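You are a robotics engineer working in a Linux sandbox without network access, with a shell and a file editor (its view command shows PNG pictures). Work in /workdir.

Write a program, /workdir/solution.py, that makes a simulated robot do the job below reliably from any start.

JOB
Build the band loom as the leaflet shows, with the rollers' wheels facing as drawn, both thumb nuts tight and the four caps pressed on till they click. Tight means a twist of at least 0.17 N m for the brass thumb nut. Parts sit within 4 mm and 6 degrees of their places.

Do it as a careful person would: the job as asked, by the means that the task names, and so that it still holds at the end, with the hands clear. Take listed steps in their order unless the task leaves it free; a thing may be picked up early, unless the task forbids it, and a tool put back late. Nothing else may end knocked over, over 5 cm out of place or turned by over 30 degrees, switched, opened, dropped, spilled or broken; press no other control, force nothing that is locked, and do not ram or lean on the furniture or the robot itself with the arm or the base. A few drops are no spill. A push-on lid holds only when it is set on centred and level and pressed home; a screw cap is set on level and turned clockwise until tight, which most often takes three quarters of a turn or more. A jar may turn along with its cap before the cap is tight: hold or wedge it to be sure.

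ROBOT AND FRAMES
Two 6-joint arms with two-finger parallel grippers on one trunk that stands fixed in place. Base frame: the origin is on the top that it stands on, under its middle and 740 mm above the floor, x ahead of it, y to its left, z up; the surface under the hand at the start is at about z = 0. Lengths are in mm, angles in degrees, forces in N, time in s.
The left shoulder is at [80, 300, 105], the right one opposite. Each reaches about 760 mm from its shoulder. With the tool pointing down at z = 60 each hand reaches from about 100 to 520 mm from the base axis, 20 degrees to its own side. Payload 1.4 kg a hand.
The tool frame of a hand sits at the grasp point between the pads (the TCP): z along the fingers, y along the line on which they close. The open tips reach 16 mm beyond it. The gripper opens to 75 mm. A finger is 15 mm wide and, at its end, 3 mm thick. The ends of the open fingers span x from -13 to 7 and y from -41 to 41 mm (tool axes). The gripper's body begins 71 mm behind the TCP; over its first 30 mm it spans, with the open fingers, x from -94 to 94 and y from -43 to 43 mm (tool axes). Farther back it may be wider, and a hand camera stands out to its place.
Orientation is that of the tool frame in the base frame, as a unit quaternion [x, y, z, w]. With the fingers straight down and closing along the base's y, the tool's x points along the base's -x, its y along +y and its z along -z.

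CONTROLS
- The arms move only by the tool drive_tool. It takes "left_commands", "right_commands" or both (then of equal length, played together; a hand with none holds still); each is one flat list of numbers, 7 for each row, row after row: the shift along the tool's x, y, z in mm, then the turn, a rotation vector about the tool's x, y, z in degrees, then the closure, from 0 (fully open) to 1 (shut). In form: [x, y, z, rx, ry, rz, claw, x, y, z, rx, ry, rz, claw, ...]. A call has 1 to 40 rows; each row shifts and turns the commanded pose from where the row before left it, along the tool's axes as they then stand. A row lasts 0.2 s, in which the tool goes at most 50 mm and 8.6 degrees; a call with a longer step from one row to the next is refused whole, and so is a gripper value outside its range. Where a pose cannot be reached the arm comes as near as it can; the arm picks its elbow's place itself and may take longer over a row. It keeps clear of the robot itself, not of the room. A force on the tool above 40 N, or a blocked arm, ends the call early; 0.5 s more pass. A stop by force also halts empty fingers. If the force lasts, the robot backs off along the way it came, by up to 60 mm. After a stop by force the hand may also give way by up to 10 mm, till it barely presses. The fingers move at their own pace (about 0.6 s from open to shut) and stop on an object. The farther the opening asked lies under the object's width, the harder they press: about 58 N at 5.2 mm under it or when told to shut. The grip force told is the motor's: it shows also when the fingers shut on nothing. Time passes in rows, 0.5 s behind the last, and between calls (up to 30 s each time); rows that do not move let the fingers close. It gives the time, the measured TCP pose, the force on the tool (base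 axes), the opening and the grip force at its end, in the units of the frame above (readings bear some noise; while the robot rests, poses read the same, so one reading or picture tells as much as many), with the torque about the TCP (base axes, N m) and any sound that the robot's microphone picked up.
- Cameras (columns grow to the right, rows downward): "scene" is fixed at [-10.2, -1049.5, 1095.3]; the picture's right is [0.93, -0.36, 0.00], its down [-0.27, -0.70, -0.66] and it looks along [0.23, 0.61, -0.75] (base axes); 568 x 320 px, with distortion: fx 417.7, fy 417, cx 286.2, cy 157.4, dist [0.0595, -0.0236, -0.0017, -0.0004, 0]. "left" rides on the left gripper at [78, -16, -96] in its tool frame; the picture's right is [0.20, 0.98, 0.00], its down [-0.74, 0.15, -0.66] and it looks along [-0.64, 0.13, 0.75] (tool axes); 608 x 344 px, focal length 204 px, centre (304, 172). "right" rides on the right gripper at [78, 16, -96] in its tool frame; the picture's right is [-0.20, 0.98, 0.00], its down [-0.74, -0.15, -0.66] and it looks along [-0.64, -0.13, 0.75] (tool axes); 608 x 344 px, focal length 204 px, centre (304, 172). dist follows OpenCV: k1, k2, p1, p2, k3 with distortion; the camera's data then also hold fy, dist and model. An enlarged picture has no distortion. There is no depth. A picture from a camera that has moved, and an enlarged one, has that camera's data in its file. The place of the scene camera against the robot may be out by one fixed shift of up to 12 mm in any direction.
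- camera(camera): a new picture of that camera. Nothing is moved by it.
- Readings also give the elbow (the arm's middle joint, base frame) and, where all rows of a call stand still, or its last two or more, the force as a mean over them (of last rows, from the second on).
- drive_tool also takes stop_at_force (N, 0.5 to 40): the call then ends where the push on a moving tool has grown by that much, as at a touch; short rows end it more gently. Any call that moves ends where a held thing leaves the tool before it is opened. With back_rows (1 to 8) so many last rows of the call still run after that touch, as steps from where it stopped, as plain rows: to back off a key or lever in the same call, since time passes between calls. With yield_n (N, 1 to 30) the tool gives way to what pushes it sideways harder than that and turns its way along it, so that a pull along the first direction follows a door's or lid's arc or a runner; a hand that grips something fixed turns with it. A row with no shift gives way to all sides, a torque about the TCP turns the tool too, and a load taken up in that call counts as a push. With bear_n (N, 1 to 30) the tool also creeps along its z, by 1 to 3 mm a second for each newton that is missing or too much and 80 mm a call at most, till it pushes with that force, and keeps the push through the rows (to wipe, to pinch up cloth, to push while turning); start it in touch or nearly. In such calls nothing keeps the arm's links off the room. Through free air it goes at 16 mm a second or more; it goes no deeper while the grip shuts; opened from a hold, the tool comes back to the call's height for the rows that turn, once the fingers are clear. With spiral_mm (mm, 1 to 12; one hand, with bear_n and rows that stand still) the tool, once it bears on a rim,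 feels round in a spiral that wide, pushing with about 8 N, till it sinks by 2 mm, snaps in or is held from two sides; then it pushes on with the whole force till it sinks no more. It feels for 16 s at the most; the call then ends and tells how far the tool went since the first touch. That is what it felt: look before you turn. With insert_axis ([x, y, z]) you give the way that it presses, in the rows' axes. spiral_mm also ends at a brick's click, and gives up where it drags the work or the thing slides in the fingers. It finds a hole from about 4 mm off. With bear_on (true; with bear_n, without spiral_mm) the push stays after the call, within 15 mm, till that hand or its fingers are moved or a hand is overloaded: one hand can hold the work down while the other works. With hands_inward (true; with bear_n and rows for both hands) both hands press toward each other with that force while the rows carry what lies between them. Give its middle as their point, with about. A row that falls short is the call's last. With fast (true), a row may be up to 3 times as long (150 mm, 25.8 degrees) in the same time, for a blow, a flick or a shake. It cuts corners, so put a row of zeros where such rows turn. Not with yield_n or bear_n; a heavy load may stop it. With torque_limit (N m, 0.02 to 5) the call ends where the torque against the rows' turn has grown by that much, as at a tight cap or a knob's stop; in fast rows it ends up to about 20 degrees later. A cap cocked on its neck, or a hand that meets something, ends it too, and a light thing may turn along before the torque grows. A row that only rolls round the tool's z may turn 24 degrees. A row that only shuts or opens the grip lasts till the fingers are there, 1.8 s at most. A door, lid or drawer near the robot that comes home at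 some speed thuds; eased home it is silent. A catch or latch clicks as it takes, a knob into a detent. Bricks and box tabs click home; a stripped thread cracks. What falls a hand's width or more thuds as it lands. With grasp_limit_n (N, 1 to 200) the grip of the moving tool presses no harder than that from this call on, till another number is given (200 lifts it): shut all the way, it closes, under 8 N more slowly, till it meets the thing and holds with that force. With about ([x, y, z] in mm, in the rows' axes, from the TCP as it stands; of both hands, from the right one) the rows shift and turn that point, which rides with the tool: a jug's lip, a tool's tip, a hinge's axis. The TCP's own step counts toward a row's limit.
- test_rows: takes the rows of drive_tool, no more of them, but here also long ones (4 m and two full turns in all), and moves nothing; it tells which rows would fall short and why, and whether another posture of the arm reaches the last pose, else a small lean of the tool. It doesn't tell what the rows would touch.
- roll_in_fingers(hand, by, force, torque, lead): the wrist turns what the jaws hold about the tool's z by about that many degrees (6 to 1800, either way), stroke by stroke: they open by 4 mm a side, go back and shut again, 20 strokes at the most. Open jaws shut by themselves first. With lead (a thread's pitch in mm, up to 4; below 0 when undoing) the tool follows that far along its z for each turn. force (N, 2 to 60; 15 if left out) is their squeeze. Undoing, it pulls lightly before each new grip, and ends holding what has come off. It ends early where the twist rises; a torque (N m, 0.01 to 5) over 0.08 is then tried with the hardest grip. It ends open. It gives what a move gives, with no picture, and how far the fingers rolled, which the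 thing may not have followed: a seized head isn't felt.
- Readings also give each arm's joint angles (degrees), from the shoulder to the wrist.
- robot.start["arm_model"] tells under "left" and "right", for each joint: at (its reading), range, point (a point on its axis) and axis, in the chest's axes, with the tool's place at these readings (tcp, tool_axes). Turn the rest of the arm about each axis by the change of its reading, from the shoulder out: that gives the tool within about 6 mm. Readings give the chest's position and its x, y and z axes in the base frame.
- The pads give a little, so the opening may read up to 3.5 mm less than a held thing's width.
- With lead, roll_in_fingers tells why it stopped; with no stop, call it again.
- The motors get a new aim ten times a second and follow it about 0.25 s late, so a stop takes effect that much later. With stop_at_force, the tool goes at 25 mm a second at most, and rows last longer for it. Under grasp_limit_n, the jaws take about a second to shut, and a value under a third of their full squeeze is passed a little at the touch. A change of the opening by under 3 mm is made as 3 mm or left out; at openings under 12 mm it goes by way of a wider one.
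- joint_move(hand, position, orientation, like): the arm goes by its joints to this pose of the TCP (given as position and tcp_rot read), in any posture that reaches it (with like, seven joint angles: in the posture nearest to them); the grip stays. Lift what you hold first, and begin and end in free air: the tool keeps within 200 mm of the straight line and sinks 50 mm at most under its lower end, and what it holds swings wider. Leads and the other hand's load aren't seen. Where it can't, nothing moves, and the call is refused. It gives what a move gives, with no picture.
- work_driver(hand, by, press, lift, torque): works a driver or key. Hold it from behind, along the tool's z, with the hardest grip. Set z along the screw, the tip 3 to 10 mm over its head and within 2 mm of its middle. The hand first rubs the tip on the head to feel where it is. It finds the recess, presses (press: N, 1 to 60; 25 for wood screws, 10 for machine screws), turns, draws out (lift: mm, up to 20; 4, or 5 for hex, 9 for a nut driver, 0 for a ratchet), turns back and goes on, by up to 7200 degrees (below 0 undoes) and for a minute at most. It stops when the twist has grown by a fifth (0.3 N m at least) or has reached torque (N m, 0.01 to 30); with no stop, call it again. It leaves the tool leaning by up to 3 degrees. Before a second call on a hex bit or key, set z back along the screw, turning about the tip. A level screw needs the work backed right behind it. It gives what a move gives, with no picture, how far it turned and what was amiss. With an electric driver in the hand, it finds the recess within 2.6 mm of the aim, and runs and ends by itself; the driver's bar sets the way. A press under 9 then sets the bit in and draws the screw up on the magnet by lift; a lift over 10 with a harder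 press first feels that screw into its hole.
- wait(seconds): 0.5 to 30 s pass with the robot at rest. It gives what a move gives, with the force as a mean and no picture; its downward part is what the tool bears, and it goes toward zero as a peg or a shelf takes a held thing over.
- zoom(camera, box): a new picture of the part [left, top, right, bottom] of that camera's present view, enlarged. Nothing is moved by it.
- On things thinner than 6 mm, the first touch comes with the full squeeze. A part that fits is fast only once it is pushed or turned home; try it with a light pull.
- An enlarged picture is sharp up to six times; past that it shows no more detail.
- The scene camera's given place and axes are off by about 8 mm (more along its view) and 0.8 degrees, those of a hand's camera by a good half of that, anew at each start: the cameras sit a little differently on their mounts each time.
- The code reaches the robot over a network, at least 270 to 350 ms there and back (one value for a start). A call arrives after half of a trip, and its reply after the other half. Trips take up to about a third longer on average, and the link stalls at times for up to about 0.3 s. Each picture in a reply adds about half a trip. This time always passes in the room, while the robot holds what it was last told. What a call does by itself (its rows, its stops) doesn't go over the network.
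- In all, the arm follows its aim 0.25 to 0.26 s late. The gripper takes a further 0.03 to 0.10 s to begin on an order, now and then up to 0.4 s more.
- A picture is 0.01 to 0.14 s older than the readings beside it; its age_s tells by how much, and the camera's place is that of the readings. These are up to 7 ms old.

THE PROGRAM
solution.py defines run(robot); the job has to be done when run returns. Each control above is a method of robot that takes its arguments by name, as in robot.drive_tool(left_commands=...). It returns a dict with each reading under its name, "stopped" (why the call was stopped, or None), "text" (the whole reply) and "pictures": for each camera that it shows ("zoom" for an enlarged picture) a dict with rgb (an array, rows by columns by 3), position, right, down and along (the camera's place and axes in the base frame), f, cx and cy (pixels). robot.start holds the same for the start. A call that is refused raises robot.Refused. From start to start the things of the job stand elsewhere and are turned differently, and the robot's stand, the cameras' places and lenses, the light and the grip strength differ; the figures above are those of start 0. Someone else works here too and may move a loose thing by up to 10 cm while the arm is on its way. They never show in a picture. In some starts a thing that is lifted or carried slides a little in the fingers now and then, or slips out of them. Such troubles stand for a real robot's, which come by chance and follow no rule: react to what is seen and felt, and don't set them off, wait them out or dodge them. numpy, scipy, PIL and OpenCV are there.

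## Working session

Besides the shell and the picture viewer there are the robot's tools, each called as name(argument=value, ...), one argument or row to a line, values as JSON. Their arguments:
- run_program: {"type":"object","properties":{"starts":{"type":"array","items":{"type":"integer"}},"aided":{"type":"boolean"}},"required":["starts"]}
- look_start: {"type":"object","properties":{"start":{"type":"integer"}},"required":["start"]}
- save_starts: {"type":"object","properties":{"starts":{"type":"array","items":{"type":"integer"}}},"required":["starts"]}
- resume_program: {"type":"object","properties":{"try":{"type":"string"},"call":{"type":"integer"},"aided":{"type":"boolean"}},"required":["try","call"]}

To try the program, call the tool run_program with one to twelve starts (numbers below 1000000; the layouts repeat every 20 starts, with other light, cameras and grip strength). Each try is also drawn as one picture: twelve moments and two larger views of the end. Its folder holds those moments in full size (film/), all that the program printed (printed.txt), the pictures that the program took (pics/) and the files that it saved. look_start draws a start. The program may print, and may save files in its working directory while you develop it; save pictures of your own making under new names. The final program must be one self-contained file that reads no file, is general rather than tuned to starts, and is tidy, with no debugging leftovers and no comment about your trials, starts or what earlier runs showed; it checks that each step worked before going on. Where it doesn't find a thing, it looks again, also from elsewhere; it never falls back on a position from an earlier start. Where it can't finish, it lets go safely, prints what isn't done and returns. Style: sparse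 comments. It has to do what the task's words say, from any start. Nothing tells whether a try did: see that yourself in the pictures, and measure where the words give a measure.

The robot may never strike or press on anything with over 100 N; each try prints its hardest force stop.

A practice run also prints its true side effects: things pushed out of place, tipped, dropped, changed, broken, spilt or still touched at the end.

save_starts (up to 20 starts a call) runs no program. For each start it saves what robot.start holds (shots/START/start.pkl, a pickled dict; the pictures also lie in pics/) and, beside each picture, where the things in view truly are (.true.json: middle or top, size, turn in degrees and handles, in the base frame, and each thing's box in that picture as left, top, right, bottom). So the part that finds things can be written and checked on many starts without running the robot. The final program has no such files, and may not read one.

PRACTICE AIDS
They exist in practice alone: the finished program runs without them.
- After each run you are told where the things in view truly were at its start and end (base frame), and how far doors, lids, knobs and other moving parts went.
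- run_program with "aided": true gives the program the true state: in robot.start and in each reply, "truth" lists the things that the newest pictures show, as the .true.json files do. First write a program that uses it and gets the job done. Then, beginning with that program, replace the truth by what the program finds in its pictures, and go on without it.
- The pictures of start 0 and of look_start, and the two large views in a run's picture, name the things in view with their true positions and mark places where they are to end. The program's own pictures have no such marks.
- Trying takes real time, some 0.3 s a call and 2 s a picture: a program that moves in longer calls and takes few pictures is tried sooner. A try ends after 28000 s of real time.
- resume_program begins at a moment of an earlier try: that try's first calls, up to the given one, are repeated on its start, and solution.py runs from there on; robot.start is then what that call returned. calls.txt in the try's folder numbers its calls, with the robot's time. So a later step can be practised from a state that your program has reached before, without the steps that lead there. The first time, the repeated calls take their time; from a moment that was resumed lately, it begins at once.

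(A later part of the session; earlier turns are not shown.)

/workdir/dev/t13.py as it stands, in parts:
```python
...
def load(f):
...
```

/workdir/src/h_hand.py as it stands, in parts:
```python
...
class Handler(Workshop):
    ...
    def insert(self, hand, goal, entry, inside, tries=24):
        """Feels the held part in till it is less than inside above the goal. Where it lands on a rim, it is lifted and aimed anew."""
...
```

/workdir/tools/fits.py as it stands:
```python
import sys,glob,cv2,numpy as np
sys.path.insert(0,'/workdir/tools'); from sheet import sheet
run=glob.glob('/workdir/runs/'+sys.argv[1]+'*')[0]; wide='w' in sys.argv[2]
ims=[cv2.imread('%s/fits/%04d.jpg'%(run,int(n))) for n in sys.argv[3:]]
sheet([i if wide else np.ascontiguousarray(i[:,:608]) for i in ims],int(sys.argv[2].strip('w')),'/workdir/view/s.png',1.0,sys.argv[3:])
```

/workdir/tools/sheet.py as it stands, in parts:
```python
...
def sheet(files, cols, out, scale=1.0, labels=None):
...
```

run_program(
  starts=[9,0,1,5,7,10],
)

```text
start 9: the program ran to its end; ended at 1610 s after 980 calls; force stops 2, the hardest at 42 N; side effects: none; picture: runs/028_start9/film.png
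truly, at the start (base frame, mm): notched loom post middle [262.0, 266.0, 54.0], turned -92.0 degrees; notched loom post middle [327.0, 264.0, 54.0], turned -92.0 degrees; notched loom post middle [259.0, 184.0, 54.0], turned -92.0 degrees; green cloth roller middle [316.0, -336.0, 30.0], turned -89.0 degrees; red warp roller middle [317.0, -408.0, 30.0], turned -89.0 degrees; white warp comb middle [433.0, 171.0, 47.0], turned -92.0 degrees; orange card pack middle [427.0, 255.0, 37.0], turned -92.0 degrees; brown clamp bar middle [324.0, -510.0, 6.0], turned 129.0 degrees; black post cap middle [182.0, -102.0, 10.0], turned 143.0 degrees; black post cap middle [221.0, -36.0, 10.0], turned -115.0 degrees; black post cap middle [508.0, -82.0, 10.0], turned -157.0 degrees; black post cap middle [479.0, -220.0, 10.0], turned 112.0 degrees; brass thumb nut middle [467.0, -134.0, 7.0], turned -159.0 degrees; brass thumb nut middle [478.0, -510.0, 7.0], turned 5.0 degrees; blue parts rack middle [365.0, 221.0, 10.0], turned -92.0 degrees; blue parts board middle [373.0, -371.0, 16.0], turned -89.0 degrees
truly, at the end (base frame, mm): notched loom post middle [284.0, -225.0, 55.0], turned -88.0 degrees; notched loom post middle [377.0, -222.0, 55.0], turned -88.0 degrees; notched loom post middle [143.0, 48.0, 25.0], turned 157.0 degrees; notched loom post middle [322.0, 23.0, 36.0], turned -72.0 degrees; green cloth roller middle [173.0, 19.0, 19.0], turned 78.0 degrees; red warp roller middle [325.0, -223.0, 67.0], turned -88.0 degrees; white warp comb middle [433.0, 171.0, 47.0], turned -92.0 degrees; orange card pack middle [427.0, 255.0, 37.0], turned -92.0 degrees; brown clamp bar middle [324.0, -23.0, 73.0], turned 92.0 degrees; black post cap middle [129.0,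 -24.0, 16.0], turned -105.0 degrees; black post cap middle [277.0, 8.0, 39.0], turned -72.0 degrees; black post cap middle [508.0, -82.0, 10.0], turned -157.0 degrees; brass thumb nut middle [358.0, -22.0, 85.0], turned -72.0 degrees; brass thumb nut middle [290.0, -24.0, 85.0], turned -102.0 degrees; green round bead middle [332.0, 375.0, 17.0], turned -90.0 degrees; grey parts board middle [382.0, 430.0, 9.0], turned -90.0 degrees
truly, parts that move: teal kit box left side turns from 90 (shut) to 0 (open) degrees: 0 at the start, 0 to 0 on the way, 0 at the end; teal kit box left back ear turns from 90 (shut) to 0 (open) degrees: 0 at the start, 0 to 0 on the way, 0 at the end; teal kit box left lid wing turns from 90 (shut) to 0 (open) degrees: 0 at the start, 0 to 0 on the way, 0 at the end
343 the base is not where it was
890 the cap does not click
946 the cap does not click
950 stopped in row 8 (left hand): the force on the tool passed its limit at 40 N (the readings are from after the stop); the commanded pose is now the measured one
957 stopped in row 7 (left hand): the force on the tool passed its limit at 42 N (the readings are from after the stop); the commanded pose is now the measured one
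965 stopped in row 18 (left hand): the arm was blocked; the commanded pose is now the measured one
978 the cap is not where it was
Stopped: the cap is not where it was
Not done: cap, cap, cap, comb, card pack

start 0: the program ran to its end; ended at 569 s after 304 calls; force stops 0; side effects: none; picture: runs/028_start0/film.png
truly, at the start (base frame, mm): notched loom post middle [272.0, 159.0, 54.0], turned -94.0 degrees; notched loom post middle [337.0, 155.0, 54.0], turned -94.0 degrees; notched loom post middle [267.0, 77.0, 54.0], turned -94.0 degrees; notched loom post middle [332.0, 73.0, 54.0], turned -94.0 degrees; green cloth roller middle [326.0, -438.0, 30.0], turned -90.0 degrees; red warp roller middle [326.0, -510.0, 30.0], turned -90.0 degrees; white warp comb middle [441.0, 59.0, 47.0], turned -94.0 degrees; orange card pack middle [436.0, 144.0, 37.0], turned -94.0 degrees; brown clamp bar middle [267.0, -613.0, 6.0], turned 95.0 degrees; black post cap middle [457.0, -64.0, 10.0], turned 93.0 degrees; black post cap middle [202.0, -182.0, 10.0], turned -66.0 degrees; black post cap middle [468.0, -285.0, 10.0], turned 172.0 degrees; black post cap middle [451.0, -616.0, 10.0], turned -23.0 degrees; brass thumb nut middle [484.0, -528.0, 15.0], turned 149.0 degrees; brass thumb nut middle [551.0, -555.0, 7.0], turned -97.0 degrees; wooden top ring middle [442.0, 330.0, 22.0], turned -90.0 degrees
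truly, at the end (base frame, mm): notched loom post middle [272.0, 159.0, 54.0], turned -94.0 degrees; notched loom post middle [337.0, 155.0, 54.0], turned -94.0 degrees; notched loom post middle [267.0, 77.0, 54.0], turned -94.0 degrees; notched loom post middle [332.0, 73.0, 54.0], turned -94.0 degrees; green cloth roller middle [326.0, -438.0, 30.0], turned -90.0 degrees; red warp roller middle [326.0, -510.0, 30.0], turned -90.0 degrees; white warp comb middle [441.0, 59.0, 47.0], turned -94.0 degrees; orange card pack middle [436.0, 144.0, 37.0], turned -94.0 degrees; brown clamp bar middle [330.0, -123.0, 73.0], turned 90.0 degrees; black post cap middle [457.0, -64.0, 10.0], turned 93.0 degrees; black post cap middle [202.0, -182.0, 10.0], turned -66.0 degrees; black post cap middle [468.0, -285.0, 10.0], turned 172.0 degrees; black post cap middle [451.0, -616.0, 10.0], turned -23.0 degrees; brass thumb nut middle [484.0, -528.0, 15.0], turned 149.0 degrees; brass thumb nut middle [365.0, -123.0, 85.0], turned -16.0 degrees; brass dome nut middle [274.0, 385.0, 17.0], turned 90.0 degrees
truly, parts that move: teal kit box left side turns from 90 (shut) to 0 (open) degrees: 0 at the start, 0 to 0 on the way, 0 at the end
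302 no nut is within reach
302 no nut is within reach
302 no nut is within reach
302 no nut is within reach
302 no nut is within reach
302 no nut is within reach
Stopped: no nut is within reach
Not done: nut, post, post, post, post, green roller, red roller, cap, cap, cap, cap, comb, card pack

start 1: the program ran to its end; ended at 2600 s after 1714 calls; force stops 0; side effects: lm keeper3 is still touched; picture: runs/028_start1/film.png
truly, at the start (base frame, mm): notched loom post middle [258.0, 213.0, 54.0], turned -98.0 degrees; notched loom post middle [323.0, 204.0, 54.0], turned -98.0 degrees; notched loom post middle [247.0, 132.0, 54.0], turned -98.0 degrees; notched loom post middle [312.0, 123.0, 54.0], turned -98.0 degrees; green cloth roller middle [326.0, -388.0, 30.0], turned -90.0 degrees; red warp roller middle [326.0, -460.0, 30.0], turned -90.0 degrees; white warp comb middle [420.0, 101.0, 47.0], turned -98.0 degrees; orange card pack middle [421.0, 186.0, 37.0], turned -98.0 degrees; brown clamp bar middle [222.0, -564.0, 6.0], turned -53.0 degrees; black post cap middle [462.0, -101.0, 10.0], turned 37.0 degrees; black post cap middle [184.0, -111.0, 10.0], turned 61.0 degrees; black post cap middle [164.0, -163.0, 10.0], turned -162.0 degrees; black post cap middle [501.0, -155.0, 10.0], turned -128.0 degrees; brass thumb nut middle [490.0, -292.0, 7.0], turned 27.0 degrees; brass thumb nut middle [454.0, -545.0, 7.0], turned -32.0 degrees; green round bead middle [332.0, 325.0, 17.0], turned -90.0 degrees
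truly, at the end (base frame, mm): notched loom post middle [283.0, -274.0, 55.0], turned -91.0 degrees; notched loom post middle [374.0, -278.0, 57.0], turned -91.0 degrees; notched loom post middle [289.0, -4.0, 55.0], turned -91.0 degrees; notched loom post middle [381.0, -6.0, 55.0], turned -92.0 degrees; green cloth roller middle [330.0, -5.0, 67.0], turned -91.0 degrees; red warp roller middle [323.0, -276.0, 68.0], turned -93.0 degrees; white warp comb middle [420.0, 101.0, 47.0], turned -98.0 degrees; orange card pack middle [421.0, 186.0, 37.0], turned -98.0 degrees; brown clamp bar middle [334.0, -74.0, 73.0], turned -91.0 degrees; black post cap middle [381.0, -6.0, 102.0], turned 88.0 degrees; black post cap middle [289.0, -4.0, 102.0], turned 89.0 degrees; black post cap middle [164.0, -163.0, 10.0], turned -162.0 degrees; black post cap middle [228.0, -478.0, 216.0], turned -129.0 degrees; brass thumb nut middle [368.0, -74.0, 85.0], turned 119.0 degrees; brass thumb nut middle [300.0, -73.0, 85.0], turned -135.0 degrees; brass dome nut middle [274.0, 435.0, 17.0], turned 90.0 degrees
truly, parts that move: teal kit box left side turns from 90 (shut) to 0 (open) degrees: 0 at the start, 0 to 0 on the way, 0 at the end
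113 the base is not where it was
1019 the cap does not go in
1184 the cap does not go in
1238 the cap does not click
1407 the cap does not go in
1572 the cap does not go in
1712 the cap does not click
Stopped: the cap does not click
Not done: cap, cap, comb, card pack

start 5: the program ran to its end; ended at 781 s after 483 calls; force stops 0; side effects: lm nut0 is still touched; picture: runs/028_start5/film.png
truly, at the start (base frame, mm): notched loom post middle [256.0, 329.0, 54.0], turned -87.0 degrees; notched loom post middle [321.0, 332.0, 54.0], turned -87.0 degrees; notched loom post middle [261.0, 247.0, 54.0], turned -87.0 degrees; notched loom post middle [326.0, 250.0, 54.0], turned -87.0 degrees; green cloth roller middle [312.0, -271.0, 30.0], turned -106.0 degrees; red warp roller middle [293.0, -340.0, 30.0], turned -106.0 degrees; white warp comb middle [436.0, 249.0, 47.0], turned -87.0 degrees; orange card pack middle [421.0, 333.0, 37.0], turned -87.0 degrees; brown clamp bar middle [443.0, -309.0, 14.0], turned -106.0 degrees; black post cap middle [209.0, 53.0, 10.0], turned 22.0 degrees; black post cap middle [488.0, 108.0, 10.0], turned 171.0 degrees; black post cap middle [459.0, 22.0, 10.0], turned 19.0 degrees; black post cap middle [563.0, -376.0, 10.0], turned -140.0 degrees; brass thumb nut middle [507.0, -57.0, 7.0], turned -53.0 degrees; brass thumb nut middle [439.0, -55.0, 7.0], turned 97.0 degrees; blue parts rack middle [364.0, 293.0, 10.0], turned -87.0 degrees
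truly, at the end (base frame, mm): notched loom post middle [256.0, 329.0, 54.0], turned -87.0 degrees; notched loom post middle [321.0, 332.0, 54.0], turned -87.0 degrees; notched loom post middle [261.0, 247.0, 54.0], turned -87.0 degrees; notched loom post middle [326.0, 250.0, 54.0], turned -87.0 degrees; green cloth roller middle [312.0, -271.0, 30.0], turned -106.0 degrees; red warp roller middle [293.0, -340.0, 30.0], turned -106.0 degrees; white warp comb middle [436.0, 249.0, 47.0], turned -87.0 degrees; orange card pack middle [421.0, 333.0, 37.0], turned -87.0 degrees; black post cap middle [209.0, 53.0, 10.0], turned 22.0 degrees; black post cap middle [563.0, -376.0, 10.0], turned -140.0 degrees; brass thumb nut middle [234.0, 479.0, 212.0], turned 170.0 degrees; green round bead middle [332.0, 475.0, 17.0], turned -90.0 degrees; teal kit box left side middle [251.0, -557.0, 2.0], turned to 0.0 degrees (shut 90.0, open 0.0); teal kit box left front ear middle [163.0, -557.0, 2.0], turned to -0.0 degrees (shut 90.0, open 0.0); teal kit box left back ear middle [336.0, -557.0, 2.0], turned to 0.0 degrees (shut 90.0, open 0.0); grey parts board middle [382.0, 530.0, 9.0], turned -90.0 degrees
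truly, parts that move: teal kit box left side turns from 90 (shut) to 0 (open) degrees: 0 at the start, 0 to 0 on the way, 0 at the end; teal kit box left back ear turns from 90 (shut) to 0 (open) degrees: 0 at the start, 0 to 0 on the way, 0 at the end; teal kit box left lid wing turns from 90 (shut) to 0 (open) degrees: 0 at the start, 0 to 0 on the way, 0 at the end; teal kit box left front ear turns from 90 (shut) to 0 (open) degrees: -0 at the start, -0 to -0 on the way, -0 at the end
319 the base is not where it was
353 no free way
385 no free way
417 no free way
449 no free way
481 no free way
Stopped: no free way
Not done: nut, post, post, post, post, green roller, red roller, cap, cap, cap, cap, comb, card pack

start 7: the program ran to its end; ended at 330 s after 171 calls; force stops 0; side effects: none; picture: runs/028_start7/film.png
truly, at the start (base frame, mm): notched loom post middle [189.0, 196.0, 54.0], turned -90.0 degrees; notched loom post middle [254.0, 195.0, 54.0], turned -90.0 degrees; notched loom post middle [189.0, 114.0, 54.0], turned -90.0 degrees; notched loom post middle [254.0, 113.0, 54.0], turned -90.0 degrees; green cloth roller middle [276.0, -388.0, 30.0], turned -90.0 degrees; red warp roller middle [276.0, -460.0, 30.0], turned -90.0 degrees; white warp comb middle [364.0, 106.0, 47.0], turned -90.0 degrees; orange card pack middle [354.0, 190.0, 37.0], turned -90.0 degrees; brown clamp bar middle [411.0, -439.0, 14.0], turned 127.0 degrees; black post cap middle [409.0, -142.0, 10.0], turned 144.0 degrees; black post cap middle [174.0, -91.0, 10.0], turned 75.0 degrees; black post cap middle [435.0, -303.0, 10.0], turned 65.0 degrees; black post cap middle [417.0, -245.0, 10.0], turned -95.0 degrees; brass thumb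 nut middle [412.0, -543.0, 7.0], turned 161.0 degrees; brass thumb nut middle [150.0, -285.0, 7.0], turned -66.0 degrees; wooden top ring middle [392.0, 380.0, 22.0], turned -90.0 degrees
truly, at the end (base frame, mm): notched loom post middle [189.0, 196.0, 54.0], turned -90.0 degrees; notched loom post middle [254.0, 195.0, 54.0], turned -90.0 degrees; notched loom post middle [189.0, 114.0, 54.0], turned -90.0 degrees; notched loom post middle [254.0, 113.0, 54.0], turned -90.0 degrees; green cloth roller middle [276.0, -388.0, 30.0], turned -90.0 degrees; red warp roller middle [276.0, -460.0, 30.0], turned -90.0 degrees; white warp comb middle [364.0, 106.0, 47.0], turned -90.0 degrees; orange card pack middle [354.0, 190.0, 37.0], turned -90.0 degrees; brown clamp bar middle [411.0, -439.0, 14.0], turned 127.0 degrees; black post cap middle [409.0, -142.0, 10.0], turned 144.0 degrees; black post cap middle [174.0, -91.0, 10.0], turned 75.0 degrees; black post cap middle [435.0, -303.0, 10.0], turned 65.0 degrees; black post cap middle [417.0, -245.0, 10.0], turned -95.0 degrees; brass thumb nut middle [412.0, -543.0, 7.0], turned 161.0 degrees; brass thumb nut middle [150.0, -285.0, 7.0], turned -66.0 degrees; brass dome nut middle [224.0, 435.0, 17.0], turned 90.0 degrees
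truly, parts that move: teal kit box left back ear turns from 90 (shut) to 0 (open) degrees: 0 at the start, 0 to 0 on the way, 0 at the end
91 the bar is not where it was
104 the bar is not where it was
117 the bar is not where it was
137 the bar is not where it was
153 the bar is not where it was
169 the bar is not where it was
Stopped: the bar is not where it was
Not done: bar, nut, nut, post, post, post, post, green roller, red roller, cap, cap, cap, cap, comb, card pack

start 10: the program ran to its end; ended at 325 s after 161 calls; force stops 0; side effects: none; picture: runs/028_start10/film.png
truly, at the start (base frame, mm): notched loom post middle [264.0, 164.0, 54.0], turned -96.0 degrees; notched loom post middle [329.0, 158.0, 54.0], turned -96.0 degrees; notched loom post middle [256.0, 83.0, 54.0], turned -96.0 degrees; notched loom post middle [321.0, 76.0, 54.0], turned -96.0 degrees; green cloth roller middle [309.0, -426.0, 30.0], turned -93.0 degrees; red warp roller middle [305.0, -498.0, 30.0], turned -93.0 degrees; white warp comb middle [430.0, 59.0, 47.0], turned -96.0 degrees; orange card pack middle [428.0, 143.0, 37.0], turned -96.0 degrees; brown clamp bar middle [444.0, -434.0, 14.0], turned -93.0 degrees; black post cap middle [498.0, -166.0, 10.0], turned 158.0 degrees; black post cap middle [468.0, -223.0, 10.0], turned 141.0 degrees; black post cap middle [210.0, -223.0, 10.0], turned -39.0 degrees; black post cap middle [461.0, -116.0, 10.0], turned -98.0 degrees; brass thumb nut middle [536.0, -599.0, 7.0], turned 120.0 degrees; brass thumb nut middle [323.0, -603.0, 7.0], turned -166.0 degrees; wooden top ring middle [442.0, 330.0, 22.0], turned -90.0 degrees
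truly, at the end (base frame, mm): notched loom post middle [264.0, 164.0, 54.0], turned -96.0 degrees; notched loom post middle [329.0, 158.0, 54.0], turned -96.0 degrees; notched loom post middle [256.0, 83.0, 54.0], turned -96.0 degrees; notched loom post middle [321.0, 76.0, 54.0], turned -96.0 degrees; green cloth roller middle [309.0, -426.0, 30.0], turned -93.0 degrees; red warp roller middle [305.0, -498.0, 30.0], turned -93.0 degrees; white warp comb middle [430.0, 59.0, 47.0], turned -96.0 degrees; orange card pack middle [428.0, 143.0, 37.0], turned -96.0 degrees; brown clamp bar middle [444.0, -434.0, 14.0], turned -93.0 degrees; black post cap middle [498.0, -166.0, 10.0], turned 158.0 degrees; black post cap middle [468.0, -223.0, 10.0], turned 141.0 degrees; black post cap middle [210.0, -223.0, 10.0], turned -39.0 degrees; black post cap middle [461.0, -116.0, 10.0], turned -98.0 degrees; brass thumb nut middle [536.0, -599.0, 7.0], turned 120.0 degrees; brass thumb nut middle [323.0, -603.0, 7.0], turned -166.0 degrees; brass dome nut middle [274.0, 385.0, 17.0], turned 90.0 degrees
83 the bar is not where it was
96 the bar is not where it was
112 the bar is not where it was
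125 the bar is not where it was
142 the bar is not where it was
159 the bar is not where it was
Stopped: the bar is not where it was
Not done: bar, nut, nut, post, post, post, post, green roller, red roller, cap, cap, cap, cap, comb, card pack
```

```bash
cd /workdir; cat > tools/l.sh <<'EOF'
#!/bin/bash
# l.sh RUN FROM TO [exclude-regex]
awk -v a=$2 -v b=$3 '$1>=a && $1<=b' /workdir/runs/$1/log.txt | grep -v -E "^[0-9]+ (${4:-xxx})" | tr -s ' '
EOF
chmod +x tools/l.sh; tools/l.sh 028_start9 170 400 "sight|load|part|  sink|off"
```

```text
170 steer 16.41 miss 1.96
173 steer 15.12 miss 1.82
177 sunk 7.59
181 turning right 8.0 200 -210
185 fitted nut 0.99 70 [-65.67 34.96 89.74 -0.12 0.07 -0. ]
189 fitted nut 0.99 69 [-65.6 34.98 89.42 -0.21 0.09 0. ]
200 fitted nut 0.97 69 [-65.62 34.91 88.77 -0.29 0.17 -0. ]
211 fitted nut 0.96 69 [-65.56 34.93 88.33 -0.25 0.21 -0. ]
221 fitted nut 0.97 69 [-65.68 34.96 87.71 -0.33 0.09 0. ]
231 fitted nut 0.99 69 [-65.78 34.95 87.14 -0.26 0.17 -0. ]
241 fitted nut 0.99 69 [-65.81 34.98 86.58 -0.24 0.19 -0. ]
251 fitted nut 0.99 69 [-65.78 35. 86.06 -0.31 0.08 0. ]
262 fitted nut 0.99 69 [-65.78 34.92 85.5 -0.24 0.13 -0. ]
272 fitted nut 0.96 68 [-65.82 34.95 84.93 -0.37 0.14 -0. ]
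283 fitted nut 0.97 70 [-65.79 34.95 84.32 -0.36 0.05 -0. ]
294 fitted nut 0.99 69 [-65.66 34.92 83.75 -0.35 0.07 -0. ]
298 twist 10 [ 0.31 -0.49 0.38] 1.83 [-6. -6.6 8.8]
299 twist 20 [ 0.23 -0.11 0.51] 2.84 [-4.7 -5.4 8.2]
302 DONE nut
302 plan nut [ 474. -514. 7.] ('right', 'final', 5.0, 0, 25)
318 shut 23.6 [-0.15 -0.61 1.08 0.27 0.07 0.08]
330 steer 10.95 miss 3.52
333 steer 12.67 miss 2.22
336 steer 15.63 miss 2.11
339 steer 14.87 miss 1.08
343 TROUBLE the base is not where it was
350 steer 8.17 miss 0.74
351 down -1.1
356 plan nut [131. 1. 6.] ('right', 'final', 4.4, 8, 25)
371 shut 23.6 [ 0.41 -0.96 0.18 0.13 0.07 0.26]
382 steer 9.8 miss 2.69
385 steer 13.99 miss 1.21
389 sunk 6.71
393 turning right 0.0 200 -190
397 fitted nut 1.0 68 [-66.01 -33.16 89.17 -0. -0.04 -0. ]
```

View /workdir/runs/028_start9/film.png

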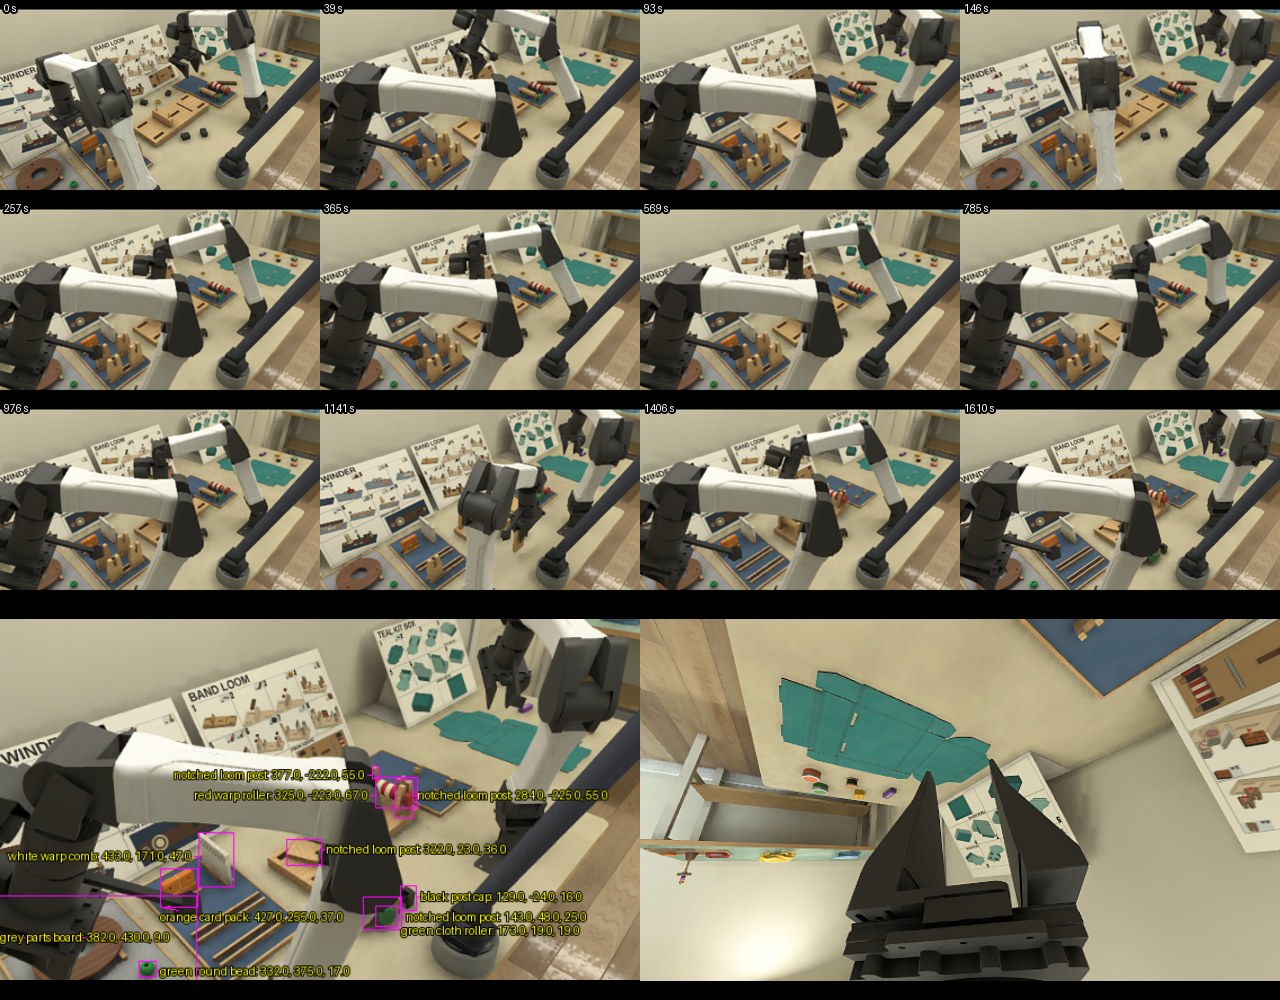

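```bash
cd /workdir && for s in 9 0 1 5 7 10; do echo $s $(ls -tr --time-style=+%T -l runs/028_start$s/fits | awk 'NR==2{print $6}END{print $6}'); done; tools/l.sh 028_start9 339 343; tools/l.sh 028_start9 500 900 "sight|load|part|  sink|off|steer|  twist" | cut -c1-110
```

```text
9 22:05:49 22:24:17
0 22:05:07 22:10:11
1 22:05:26 22:42:49
5 22:05:44 22:13:16
7 22:05:41 22:07:01
10 22:05:27 22:07:02
339 load [1.0, 1.0] 48 [-0.04 0.03 0.04 0.02 0.01 0. ]
339 sight right 0.96 337 [ 0.46 -0.01 0.7 0.27 0.25 -0.05]
339 off [-0.54 0.89 14.87 0.08 -0.07 0.02]
339 steer 14.87 miss 1.08
340 sink 14.87 8.98 1.42 [3. 3.6 4. ]
341 sink 8.98 8.55 1.62 [1. 3.9 6.2]
343 load [0.94, 0.94] 50 [ 0.08 -0.06 -0.09 0.02 0.05 -0. ]
343 sight right 0.61 323 [-0.15 -0.22 0.21 0.3 -0.04 -0.02]
343 sight right 0.67 320 [-0.21 3.24 -0.25 1.14 -0.05 0.33]
343 TROUBLE the base is not where it was
518 DONE nut
518 plan post [325. 179. 54.] ('left', 'final', 4.4, 8, 12)
535 shut 11.2 [ 0.68 -0.08 0. -0.24 0.04 0.16]
554 sunk 1.08
559 fitted post 0.98 60 [-135.1 46.08 53.97 0.33 -0.31 -0.21]
559 DONE post
559 plan post [260. 181. 54.] ('left', 'final', 5.0, 0, 12)
574 shut 11.2 [ 0.9 -0.71 1.16 -0.07 0.14 0.08]
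598 sunk 16.7
616 sunk 1.74
621 fitted post 0.94 68 [-135.09 -45.85 53.95 0.28 -0.02 -0.04]
621 DONE post
621 plan post [328. 261. 54.] ('left', array([130., 0.]), -3.1, 8, 12)
635 shut 11.2 [-0.29 0.49 -0.72 -0.08 -0.16 -0.22]
644 down -2.62
649 plan post [131. 2. 45.] ('right', 'final', 4.4, 8, 12)
666 shut 11.2 [-0.34 -0.13 0.43 -0.01 -0.11 0.17]
682 sunk -0.46
687 fitted post 0.99 94 [135.26 45.96 53.84 0.02 0.39 -0.16]
687 DONE post
687 plan post [263. 263. 54.] ('right', 'final', -1.0, 40, 12)
702 shut 11.3 [ 0.4 0.4 0.88 -0.01 0.12 0.26]
718 sunk -0.38
723 fitted post 0.94 68 [134.78 -45.98 53.14 0.13 0.22 -0.26]
723 DONE post
723 plan green roller [ 320. -339. 29.] ('right', 'final', 3.6, 17, 26)
736 shut 24.6 [-0.38 0.42 -0.28 0.07 -0.16 -0.12]
754 sunk 1.85
759 fitted green roller 0.83 126 [-134.72 -1.09 66.76 -1.19 -0. -0.25]
759 DONE green roller
759 plan red roller [ 321. -413. 29.] ('right', 'final', 4.4, 9, 32)
772 shut 30.6 [-1.33 0.17 -1.81 0.25 -0.58 0.11]
791 sunk -0.19
796 fitted red roller 0.82 149 [134.39 -1.3 65.89 -1.57 0. -0.21]
796 DONE red roller
796 plan cap [221. -39. 10.] ('right', 'final', 1.3, 32, 22)
811 shut 21.6 [ 2.22 0.24 1.06 -0.06 0.22 0.1 ]
832 sunk 6.28
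839 sunk 1.89
843 click 20
848 fitted cap 1.0 61 [-135.28 45.9 101.07 -0.56 -0.18 179.55]
848 DONE cap
848 plan cap [ 183. -107. 11.] ('left', 'final', 4.0, 8, 22)
862 shut 21.6 [-0.17 0.08 0.08 0.11 -0.02 -0.01]
881 sunk 1.84
890 TROUBLE the cap does not click
898 down -1.03
```

```bash
cd /workdir && tools/l.sh 028_start9 868 912 "sight|load|part"; python3 - <<'EOF'
import sys; sys.path.insert(0,'dev'); import devlog
for n,name,kw,r in devlog.load('runs/028_start9'):
    if 879<=n<=893 and name=='drive_tool': print(n,r['left_wrist_force'],r['left_position'],r['left_opening'],[l for l in r['text'].split('\n') if not l.startswith(('left','right','chest','time'))])
EOF
```

```text
870 off [ 0.54 0.19 32.62 0.31 -0.85 0.02]
873 off [ 1.75 1.39 9.88 0.47 1.33 -0. ]
873 steer 9.89 miss 2.1
876 off [ 0.41 -0.93 21.35 0.12 -0.65 -0.04]
876 steer 21.35 miss 1.06
877 sink 21.35 5.82 0.53 [ 3.2 -3. 1. ]
878 sink 5.82 1.34 0.39 [ 2.4 -3.1 9. ]
879 sink 1.34 1.16 0.4 [ 2.2 -2.6 10. ]
881 off [ 1.34 0.07 1.83 -0.82 -0.06 -0.18]
881 sunk 1.84
890 TROUBLE the cap does not click
897 steer 8.03 miss 1.39
898 down -1.03
903 plan cap [129. 2. 9.] ('left', 'final', 2.8, 10, 22)
879 [2.2, -2.6, 10.0] [277.2, 47.1, 113.4] 21.6 []
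882 [-3.3, 2.8, 8.8] [277.0, 48.0, 112.8] 21.6 []
883 [-1.8, 1.2, 12.2] [276.9, 48.0, 112.5] 21.6 []
884 [-1.9, 1.0, 15.6] [276.9, 48.1, 112.3] 21.6 []
885 [-0.6, -0.9, 20.0] [276.5, 48.0, 112.1] 21.6 []
886 [-0.7, 0.7, 21.9] [276.5, 48.3, 111.8] 21.6 []
887 [-0.7, 0.0, 24.4] [275.3, 49.2, 110.4] 21.6 []
888 [-0.9, 0.4, 24.9] [275.2, 49.2, 107.0] 21.6 []
889 [0.4, -1.4, 28.0] [275.3, 49.5, 106.6] 21.6 []
890 [-1.0, 0.3, 31.1] [275.3, 49.7, 106.2] 21.6 []
891 [-2.4, 3.0, 2.9] [277.0, 48.1, 113.9] 21.6 []
892 [-2.6, 3.3, -2.6] [277.7, 49.5, 153.2] 21.6 []
```

```bash
cd /workdir && cat > tools/heard.py <<'EOF'
import sys,pickle
with open('/workdir/runs/%s/log.pkl'%sys.argv[1],'rb') as f:
    while True:
        try: n,name,kw,r=pickle.load(f)
        except EOFError: break
        if name=='note': continue
        t=[l for l in r.get('text','').split('\n') if l and not l.startswith(('left','right','chest','time','camera','picture','Picture'))]
        if name in('camera','zoom','start'): t=[l for l in t if 'heard' in l]
        if t or 'refused' in r: print(n,name,str(t or r['refused'])[:200])
EOF
for s in 9 1; do python3 tools/heard.py 028_start$s | head -40; done
```

```text
843 drive_tool ['heard: snap']
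947 drive_tool ['heard: snap']
950 drive_tool ['stops so far: 1, the hardest at 40 N', 'stopped in row 8 (left hand): the force on the tool passed its limit at 40 N (the readings are from after the stop); the commanded pose is now the measured on
951 drive_tool ['stops so far: 1, the hardest at 40 N']
952 drive_tool ['stops so far: 1, the hardest at 40 N']
953 joint_move ['stops so far: 1, the hardest at 40 N']
954 drive_tool ['stops so far: 1, the hardest at 40 N']
957 drive_tool ['stops so far: 2, the hardest at 42 N', 'stopped in row 7 (left hand): the force on the tool passed its limit at 42 N (the readings are from after the stop); the commanded pose is now the measured on
958 drive_tool ['stops so far: 2, the hardest at 42 N']
959 drive_tool ['stops so far: 2, the hardest at 42 N']
960 joint_move ['stops so far: 2, the hardest at 42 N']
961 drive_tool ['stops so far: 2, the hardest at 42 N']
964 drive_tool ['stops so far: 2, the hardest at 42 N']
965 drive_tool ['stops so far: 3, the hardest at 42 N', 'stopped in row 18 (left hand): the arm was blocked; the commanded pose is now the measured one']
966 drive_tool ['stops so far: 3, the hardest at 42 N']
967 drive_tool ['stops so far: 3, the hardest at 42 N']
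968 joint_move ['stops so far: 3, the hardest at 42 N']
969 drive_tool ['stops so far: 3, the hardest at 42 N']
972 drive_tool ['stops so far: 3, the hardest at 42 N']
973 drive_tool ['heard: pop', 'stops so far: 3, the hardest at 42 N']
974 drive_tool ['stops so far: 3, the hardest at 42 N']
975 drive_tool ['stops so far: 3, the hardest at 42 N']
976 drive_tool ['stops so far: 3, the hardest at 42 N']
979 joint_move ['stops so far: 3, the hardest at 42 N']
980 drive_tool ['stops so far: 3, the hardest at 42 N']
809 drive_tool ['heard: snap']
853 drive_tool ['heard: snap']
```

```bash
cd /workdir && tools/l.sh 028_start1 780 1030 "sight|load|part|  twist|steer" | cut -c1-100 | head -120
```

```text
782 fitted red roller 0.8 146 [135.02 -0.59 65.62 -1.47 0. 0. ]
782 DONE red roller
782 plan cap [462. -98. 9.] ('right', 'final', 2.3, 24, 22)
794 shut 21.6 [-1.2 0.08 0.38 -0.09 -0.06 -0.1 ]
802 off [ 0.49 -1.25 36.04 0.07 0.7 0.28]
805 off [ 0.33 -0.53 6.61 0.61 1.3 0.1 ]
806 sink 6.6 4.87 2.0 [4.2 2.1 5.2]
808 off [ 2.37 -0.41 5.08 -1.06 -2.57 0.02]
808 sunk 5.07
809 click 11
814 fitted cap 1.0 100 [-134.53 45.89 100.4 0.86 -0.91 -179.99]
814 DONE cap
814 plan cap [ 186. -113. 9.] ('left', 'final', 4.2, 8, 22)
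831 shut 21.8 [ 1.2 -1.34 1.9 -0.01 0.21 -0.02]
839 off [ 1.64 0.2 32.29 0.18 -1.11 0.4 ]
842 off [ 1.76 0.36 9.13 0.39 -1.38 0.1 ]
845 off [-0.35 0.42 14.53 0.41 -0.38 -0.24]
846 sink 14.53 3.98 1.32 [ 1. -0.9 2. ]
847 sink 3.98 1.2 1.19 [ 3. -4.1 6.3]
848 sink 1.2 1.3 1.19 [ 2.3 -4.1 6.6]
850 off [ 1.54 0.52 2.06 -0.58 0.57 -0.28]
850 sunk 2.06
853 click 17
858 fitted cap 1.0 61 [-134.93 -45.79 99.91 -1.3 0.2 -179.81]
858 DONE cap
858 plan cap [ 502. -152. 10.] ('right', 'final', 2.4, 15, 32)
874 shut 31.2 [-0.27 0.02 0.16 -0.02 -0.1 0.01]
882 off [-1.8 0.5 31.91 1.47 -0.56 0.09]
885 off [-0.92 1.86 11.08 0.74 -0.14 0.13]
888 off [ 0.95 1.18 13.58 0.43 -0.2 -0.04]
891 off [ 0.52 -0.32 14.42 0.05 -0.02 -0.08]
892 sink 14.41 7.22 0.91 [4.5 0.1 2.7]
893 sink 7.22 6.77 1.94 [1.4 0.5 6.5]
895 off [ 0.19 -0.83 7.4 -1.79 -0.17 -0.26]
895 sunk 7.4
898 off [ 0.21 -0.03 18.42 -1.2 -0.12 -0.06]
899 sink 18.41 10.69 0.4 [-1.7 0.5 0.1]
900 sink 10.69 7.02 2.45 [ 2.6 -0.6 4.8]
901 sink 7.02 6.71 2.83 [3.3 0. 9. ]
903 off [-0.28 -1.58 7.36 -1.46 -0.06 -0.3 ]
903 sunk 7.35
906 off [-0.22 0.08 15.3 -0.45 0.04 -0.1 ]
907 sink 15.3 7.55 1.15 [-0.2 -1. 2.9]
908 sink 7.55 6.61 2.36 [ 2.6 -0.2 9.4]
910 off [-0.23 -1.65 7.35 -1.28 0.01 -0.29]
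910 sunk 7.34
913 off [-0.16 -1.13 14.29 -0.2 0.16 0.1 ]
916 off [-0.27 0.48 12.75 0.1 0.17 0.13]
917 sink 12.76 7.1 1.53 [ 4.4 -0.5 6.9]
918 sink 7.1 6.79 2.06 [2.8 0.2 9.8]
920 off [-0.3 -0.93 7.4 -1.32 0.02 -0.06]
920 sunk 7.4
923 off [-0.21 -0.45 15.09 -0.37 0.04 0.13]
924 sink 15.09 6.98 1.2 [1.3 0.6 4.2]
925 sink 6.98 6.57 1.67 [ 2.9 0.1 11.5]
927 off [-0.19 -1.17 7.39 -0.93 0.02 -0.01]
927 sunk 7.38
930 off [-0.11 -0.01 12.95 -0.04 0.04 0.15]
931 sink 12.95 6.99 1.52 [2.5 0.1 7.1]
932 sink 6.99 6.77 1.92 [1.6 0.5 9. ]
934 off [ 0. -1.29 7.41 -1.24 -0.05 0.44]
934 sunk 7.4
937 off [ 0.3 -0.68 11.71 0.19 -0. 0.47]
940 off [ 1.01 -1.53 13.19 0.08 -0.26 -0.23]
943 off [ 0.84 0.73 11.59 0.53 -0.15 -0.24]
944 sink 11.59 6.96 2.07 [ 2.7 -0.7 7.5]
945 sink 6.96 6.8 2.47 [2. 1.8 8.6]
947 off [ 0.48 -1.06 7.49 -1.2 -0.25 -1.04]
947 sunk 7.48
950 off [ 0.1 -0.98 14.71 -0.1 -0.12 -0.44]
953 off [-0.88 0.5 12.76 0.21 0.26 0.57]
956 off [-0.15 0.11 11.91 0.08 0.06 0.05]
957 sink 11.91 7.01 1.13 [ 2.8 -0.8 7.1]
958 sink 7.01 6.87 1.53 [ 1.6 -1.1 8.6]
960 off [-0.11 0.61 7.36 -1.1 -0.05 -0.08]
960 sunk 7.37
963 off [ 0.25 -0.45 14.28 -0.2 -0.08 -0.06]
964 sink 14.28 7.54 0.35 [ 0.7 -0.9 4. ]
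965 sink 7.54 7.05 0.55 [ 1.8 -0.7 8.7]
967 off [ 0.51 -1.48 7.56 -0.95 -0.23 -0.46]
967 sunk 7.55
970 off [ 0.75 -1.16 14.17 0.15 -0.05 -0.1 ]
973 off [ 1.2 0.19 12.88 0.43 0.02 0. ]
974 sink 12.88 7.03 1.83 [2.1 0.9 7.2]
975 sink 7.03 6.82 2.23 [ 1.7 -0.4 8.9]
977 off [ 1.15 -0.87 7.43 -1.55 -0.12 0.56]
977 sunk 7.42
980 off [ 1.45 0.25 14.56 -0.11 -0.01 0.67]
981 sink 14.55 7.31 1.84 [2.9 1.5 6.6]
982 sink 7.31 7.05 2.26 [2.1 0.6 9.2]
984 off [ 1.36 -1.59 7.54 -1.44 -0.11 0.5 ]
984 sunk 7.52
987 off [ 0.92 -0.84 12.44 0.1 0.17 0.5 ]
988 sink 12.43 6.98 3.09 [ 3.9 -0.9 8.3]
989 sink 6.98 6.63 3.19 [1.5 0.6 8.9]
991 off [ 0.92 -1.25 7.39 -1.75 -0.1 -0.17]
991 sunk 7.38
994 off [ 1.11 -0.97 12.33 0.23 0.06 0.02]
995 sink 12.33 7.06 2.57 [1.8 0.5 6.9]
996 sink 7.06 6.83 3.06 [ 2.4 1.1 10.1]
998 off [ 1.02 -1.47 7.55 -1.61 -0.18 -0.04]
998 sunk 7.54
1001 off [ 0.93 -0.59 12.73 -0.11 -0.03 0.2 ]
1002 sink 12.72 6.74 1.37 [-0.6 -0.6 6.6]
1003 sink 6.74 6.64 1.69 [ 0.8 -0.3 9.6]
1005 off [ 0.84 -0.24 7.49 -1.37 -0.15 -0.01]
1005 sunk 7.48
1008 off [ 0.86 -1.14 12.94 -0.11 -0.07 0.13]
1009 sink 12.93 6.57 1.09 [1.4 0.3 6.2]
1010 sink 6.57 6.33 1.6 [ 2.6 0.7 10.4]
1012 off [ 0.8 -0.96 7.41 -1.1 -0.19 -0.03]
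1012 sunk 7.39
1015 off [ 0.34 0.03 12.68 0.12 -0.16 0.02]
1016 sink 12.68 6.86 0.89 [ 1.2 -1.1 6.4]
1017 sink 6.86 6.6 1.36 [ 2.7 0.5 10.2]
1019 off [ 0.19 -0.6 7.51 -0.79 -0.21 -0.11]
1019 sunk 7.5
1019 TROUBLE the cap does not go in
1027 down -1.25
```

```bash
cd /workdir && tools/l.sh 028_start9 903 950 "sight|part|steer"; python3 - <<'EOF'
import sys; sys.path.insert(0,'dev'); import devlog
for n,name,kw,r in devlog.load('runs/028_start9'):
    if 934<=n<=949 and name=='drive_tool': print(n,r['time'],r['left_wrist_force'],r['left_ft_torque'],r['left_position'],r['left_tcp_rot'],r['left_opening'],r['left_grip_force'])
    if 839<=n<=844 and name=='drive_tool': print(n,r['time'],r['right_wrist_force'],r['right_ft_torque'],r['right_position'],r['right_tcp_rot'],r['right_opening'],r['right_grip_force'])
EOF
python3 tools/fits.py 028_start9 2 876 881 897 937; ls runs/028_start9/fits | sed -n '/0860/,/0950/p' | tr '\n' ' '
```

```text
903 plan cap [129. 2. 9.] ('left', 'final', 2.8, 10, 22)
915 shut 21.7 [-0.46 -0.02 0.58 0.08 0.1 -0.04]
918 load [1.0, 1.0] 78 [-0.9 -0.52 0.61 0.24 0.75 -0.37]
923 load [0.97, 0.96] 76 [-0.28 0.09 0.25 0.13 0.65 -0.05]
923 off [ 0.05 0.97 32.93 0.54 -0.69 -0.21]
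926 load [0.95, 0.95] 76 [ 0.06 -0.01 -0. 0. -0.08 -0.01]
926 off [ 0.98 1.56 11.41 0.65 -0.88 -0.19]
929 load [0.96, 0.96] 77 [ 0.02 0.02 0.01 0.04 0.17 -0.04]
929 off [ 0.65 1.26 12.94 0.22 -0.2 -0.14]
932 load [0.96, 0.95] 77 [-0. 0.02 -0.07 -0. -0.06 -0. ]
932 off [-0.51 0.29 15.81 -0. 0.17 -0.07]
933 sink 15.81 5.76 0.86 [ 4. -3.6 3.7]
934 sink 5.76 1.76 0.79 [ 1.7 -2.1 4.3]
935 sink 1.76 1.54 0.83 [ 1.7 -2.6 7.3]
937 load [0.93, 0.97] 59 [ 0.01 0.02 -0.04 0.05 -0.03 -0.01]
937 off [ 1.53 0.45 2.04 -0.78 0.59 0.02]
937 sunk 2.04
946 TROUBLE the cap does not click
950 TROUBLE stopped in row 8 (left hand): the force on the tool passed its limit at 40 N (the readings are from after the stop); the commanded pose is now the measured one
840 1404.2 [-4.2, -2.7, 9.3] [0.01, -0.06, 0.02] [364.9, 41.7, 110.5] [-0.671, 0.687, 0.213, 0.18] 21.4 56.2
841 1405.8 [-2.1, -2.2, 11.7] [0.04, -0.07, 0.0] [365.0, 40.9, 110.0] [-0.671, 0.688, 0.212, 0.179] 21.4 56.0
842 1407.5 [-3.1, -2.6, 13.4] [0.04, -0.09, -0.08] [365.7, 40.2, 109.2] [-0.671, 0.689, 0.212, 0.176] 21.4 55.8
843 1409.1 [-2.3, -1.6, 18.6] [-0.01, -0.08, -0.07] [365.3, 39.6, 107.7] [-0.67, 0.69, 0.211, 0.174] 21.4 56.0
844 1413.0 [5.1, 4.6, 4.8] [-0.06, 0.06, -0.04] [365.9, 41.1, 111.9] [-0.669, 0.687, 0.216, 0.181] 21.4 56.1
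934 1531.4 [1.7, -2.1, 4.3] [0.12, 0.08, -0.06] [277.4, 47.9, 113.7] [0.693, 0.714, -0.064, 0.079] 21.6 56.0
935 1532.7 [1.7, -2.6, 7.3] [0.09, 0.09, -0.06] [277.7, 47.8, 113.5] [0.693, 0.714, -0.063, 0.08] 21.6 55.9
938 1536.0 [-1.7, 1.8, 11.0] [0.08, 0.01, -0.03] [276.4, 47.6, 112.5] [0.694, 0.714, -0.063, 0.072] 21.6 55.7
939 1537.5 [-1.9, 2.3, 11.7] [0.02, -0.02, -0.02] [276.4, 47.6, 112.2] [0.694, 0.714, -0.063, 0.07] 21.6 55.4
940 1538.9 [-0.1, 0.7, 16.7] [0.09, 0.05, -0.02] [276.1, 47.6, 111.9] [0.694, 0.714, -0.062, 0.069] 21.6 56.2
941 1540.3 [-0.8, 0.3, 20.0] [0.06, 0.04, -0.01] [276.0, 47.7, 111.7] [0.695, 0.713, -0.063, 0.069] 21.6 55.5
942 1541.8 [-1.4, 1.5, 20.2] [0.06, 0.01, -0.03] [275.9, 47.6, 111.4] [0.695, 0.713, -0.062, 0.066] 21.6 56.2
943 1543.2 [-0.2, 1.6, 21.8] [0.1, -0.03, -0.01] [275.3, 48.1, 109.7] [0.694, 0.714, -0.061, 0.063] 21.6 55.8
944 1544.7 [1.7, -1.4, 24.9] [0.09, 0.02, -0.05] [274.4, 48.4, 106.6] [0.696, 0.714, -0.061, 0.058] 21.6 55.6
945 1546.2 [-0.9, 0.7, 28.1] [0.07, -0.04, -0.03] [274.4, 48.6, 106.2] [0.696, 0.714, -0.061, 0.056] 21.6 56.3
946 1547.6 [-0.2, -0.1, 30.6] [0.1, 0.02, 0.0] [274.3, 48.5, 105.9] [0.696, 0.714, -0.06, 0.056] 21.6 56.3
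947 1551.0 [-1.1, 1.7, 2.1] [0.06, -0.02, -0.02] [276.5, 48.8, 112.6] [0.694, 0.714, -0.058, 0.065] 21.6 56.0
948 1552.7 [-3.6, 3.3, -4.6] [-0.05, -0.02, 0.0] [277.4, 49.8, 150.5] [0.695, 0.714, -0.059, 0.059] 21.6 56.1[ WARN:0@0.013] global loadsave.cpp:275 findDecoder imread_('/workdir/runs/028_start9/fits/0897.jpg'): can't open/read file: check file path/integrity
Traceback (most recent call last):
  File "/workdir/tools/fits.py", line 5, in <module>
    sheet([i if wide else np.ascontiguousarray(i[:,:608]) for i in ims],int(sys.argv[2].strip('w')),'/workdir/view/s.png',1.0,sys.argv[3:])
                                               ~^^^^^^^^
TypeError: 'NoneType' object is not subscriptable
```

```bash
cd /workdir && tools/l.sh 028_start1 105 113 "steer"; tools/l.sh 028_start5 305 353 "steer|  sink"; python3 - <<'EOF'
import cv2,sys; sys.path.insert(0,'tools'); from sheet import sheet
sheet([cv2.imread('runs/028_start%d/fits/%04d.jpg'%a) for a in ((9,343),(1,113),(5,319))],1,'view/s.png',1.0,['9','1','5'])
EOF
```

```text
105 load [0.85, 0.8] 87 [-0.04 -0.04 0. -0.1 -0.14 -0.06]
105 sight right 1.0 462 [-0.06 0.19 0.7 0.07 -0.07 -0.01]
105 off [-0.37 2.66 24.1 0.44 0.21 0.28]
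108 load [0.99, 0.99] 87 [ 0.04 -0. 0.01 -0.12 0.13 0.05]
108 sight right 1.0 453 [-0.19 0.46 0.52 0.08 -0.09 0.03]
108 off [ 0.86 0.81 28.16 0.14 -0.18 0.22]
109 sink 28.16 17.12 0.19 [1.1 2.3 0.3]
110 sink 17.12 8.58 0.12 [3.9 2.6 4.2]
111 sink 8.58 8.03 0.38 [4.4 3.4 9.2]
113 load [0.9, 0.9] 72 [-0.13 -0.06 -0.01 0.01 0.44 0. ]
113 sight right 0.69 459 [-0.18 -0.03 0.05 -0.14 0.06 0.31]
113 sight right 0.71 460 [-0.15 0.04 0.03 -0.2 0.1 0.36]
113 TROUBLE the base is not where it was
306 load [1.0, 1.0] 56 [-0.02 0.04 -0.11 -0.02 -0.04 0. ]
306 sight right 0.79 356 [-0.97 1.63 -2.36 -0.29 0.5 0.3 ]
306 off [ 1.69 -2.29 34.47 0.31 -0.37 -0.05]
309 load [1.0, 1.0] 56 [ 0.13 0.02 -0.12 -0.02 -0.01 0. ]
309 sight right 0.79 308 [ 2.97 -0.98 -0.06 0.28 0.18 -0.3 ]
309 off [ 0.03 -2. 10.73 -0.25 -0.86 0.37]
312 load [1.0, 1.0] 56 [ 0.1 0.03 -0.16 -0.02 0.04 0. ]
312 sight right 0.76 307 [-0.32 -0.71 -0.09 0.2 0.25 0.05]
312 off [ 0.65 0.29 13.08 -0.09 -0.36 0.16]
316 load [1.0, 1.0] 56 [ 0.02 0.03 -0.05 -0.03 0.1 0. ]
316 sight right 0.83 296 [-0.14 0.87 -1.31 0.35 0.27 0.01]
316 off [ 0.62 0.35 9.98 -0.4 0.85 0.06]
316 sunk 9.2
319 load [1.0, 1.0] 56 [ 0.03 0.02 -0.02 -0.02 0.04 0.01]
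319 sight right 0.7 334 [-0.12 -1.06 -1.03 -0.08 0.3 -0.02]
319 sight right 0.71 334 [-0.17 -1.07 -1.08 -0.11 0.31 -0.03]
319 TROUBLE the base is not where it was
325 load [1.0, 1.0] 56 [ 0.01 -0.06 0.13 0.05 -0.01 -0.01]
327 down -1.74
332 part nut 1.0 72 0.94 [-0.35 1.38 -1.08 -0.07 0.04 -0. ]
332 plan nut [129. -3. 5.] ('left', 'final', 3.0, 8, 25)
338 part nut 1.0 69 0.97 [ 1.99 -4.98 -0.17 0.15 0.03 -0. ]
342 part nut 1.0 68 0.94 [ 0.27 0.03 -0.03 0.09 -0.03 -0. ]
349 shut 23.6 [ 1.12 -0.76 0.39 0.09 0.03 0.1 ]
352 load [0.86, 0.86] 49 [ 0.47 -0.23 0.3 -0.05 -0.53 0.03]
353 TROUBLE no free way
```

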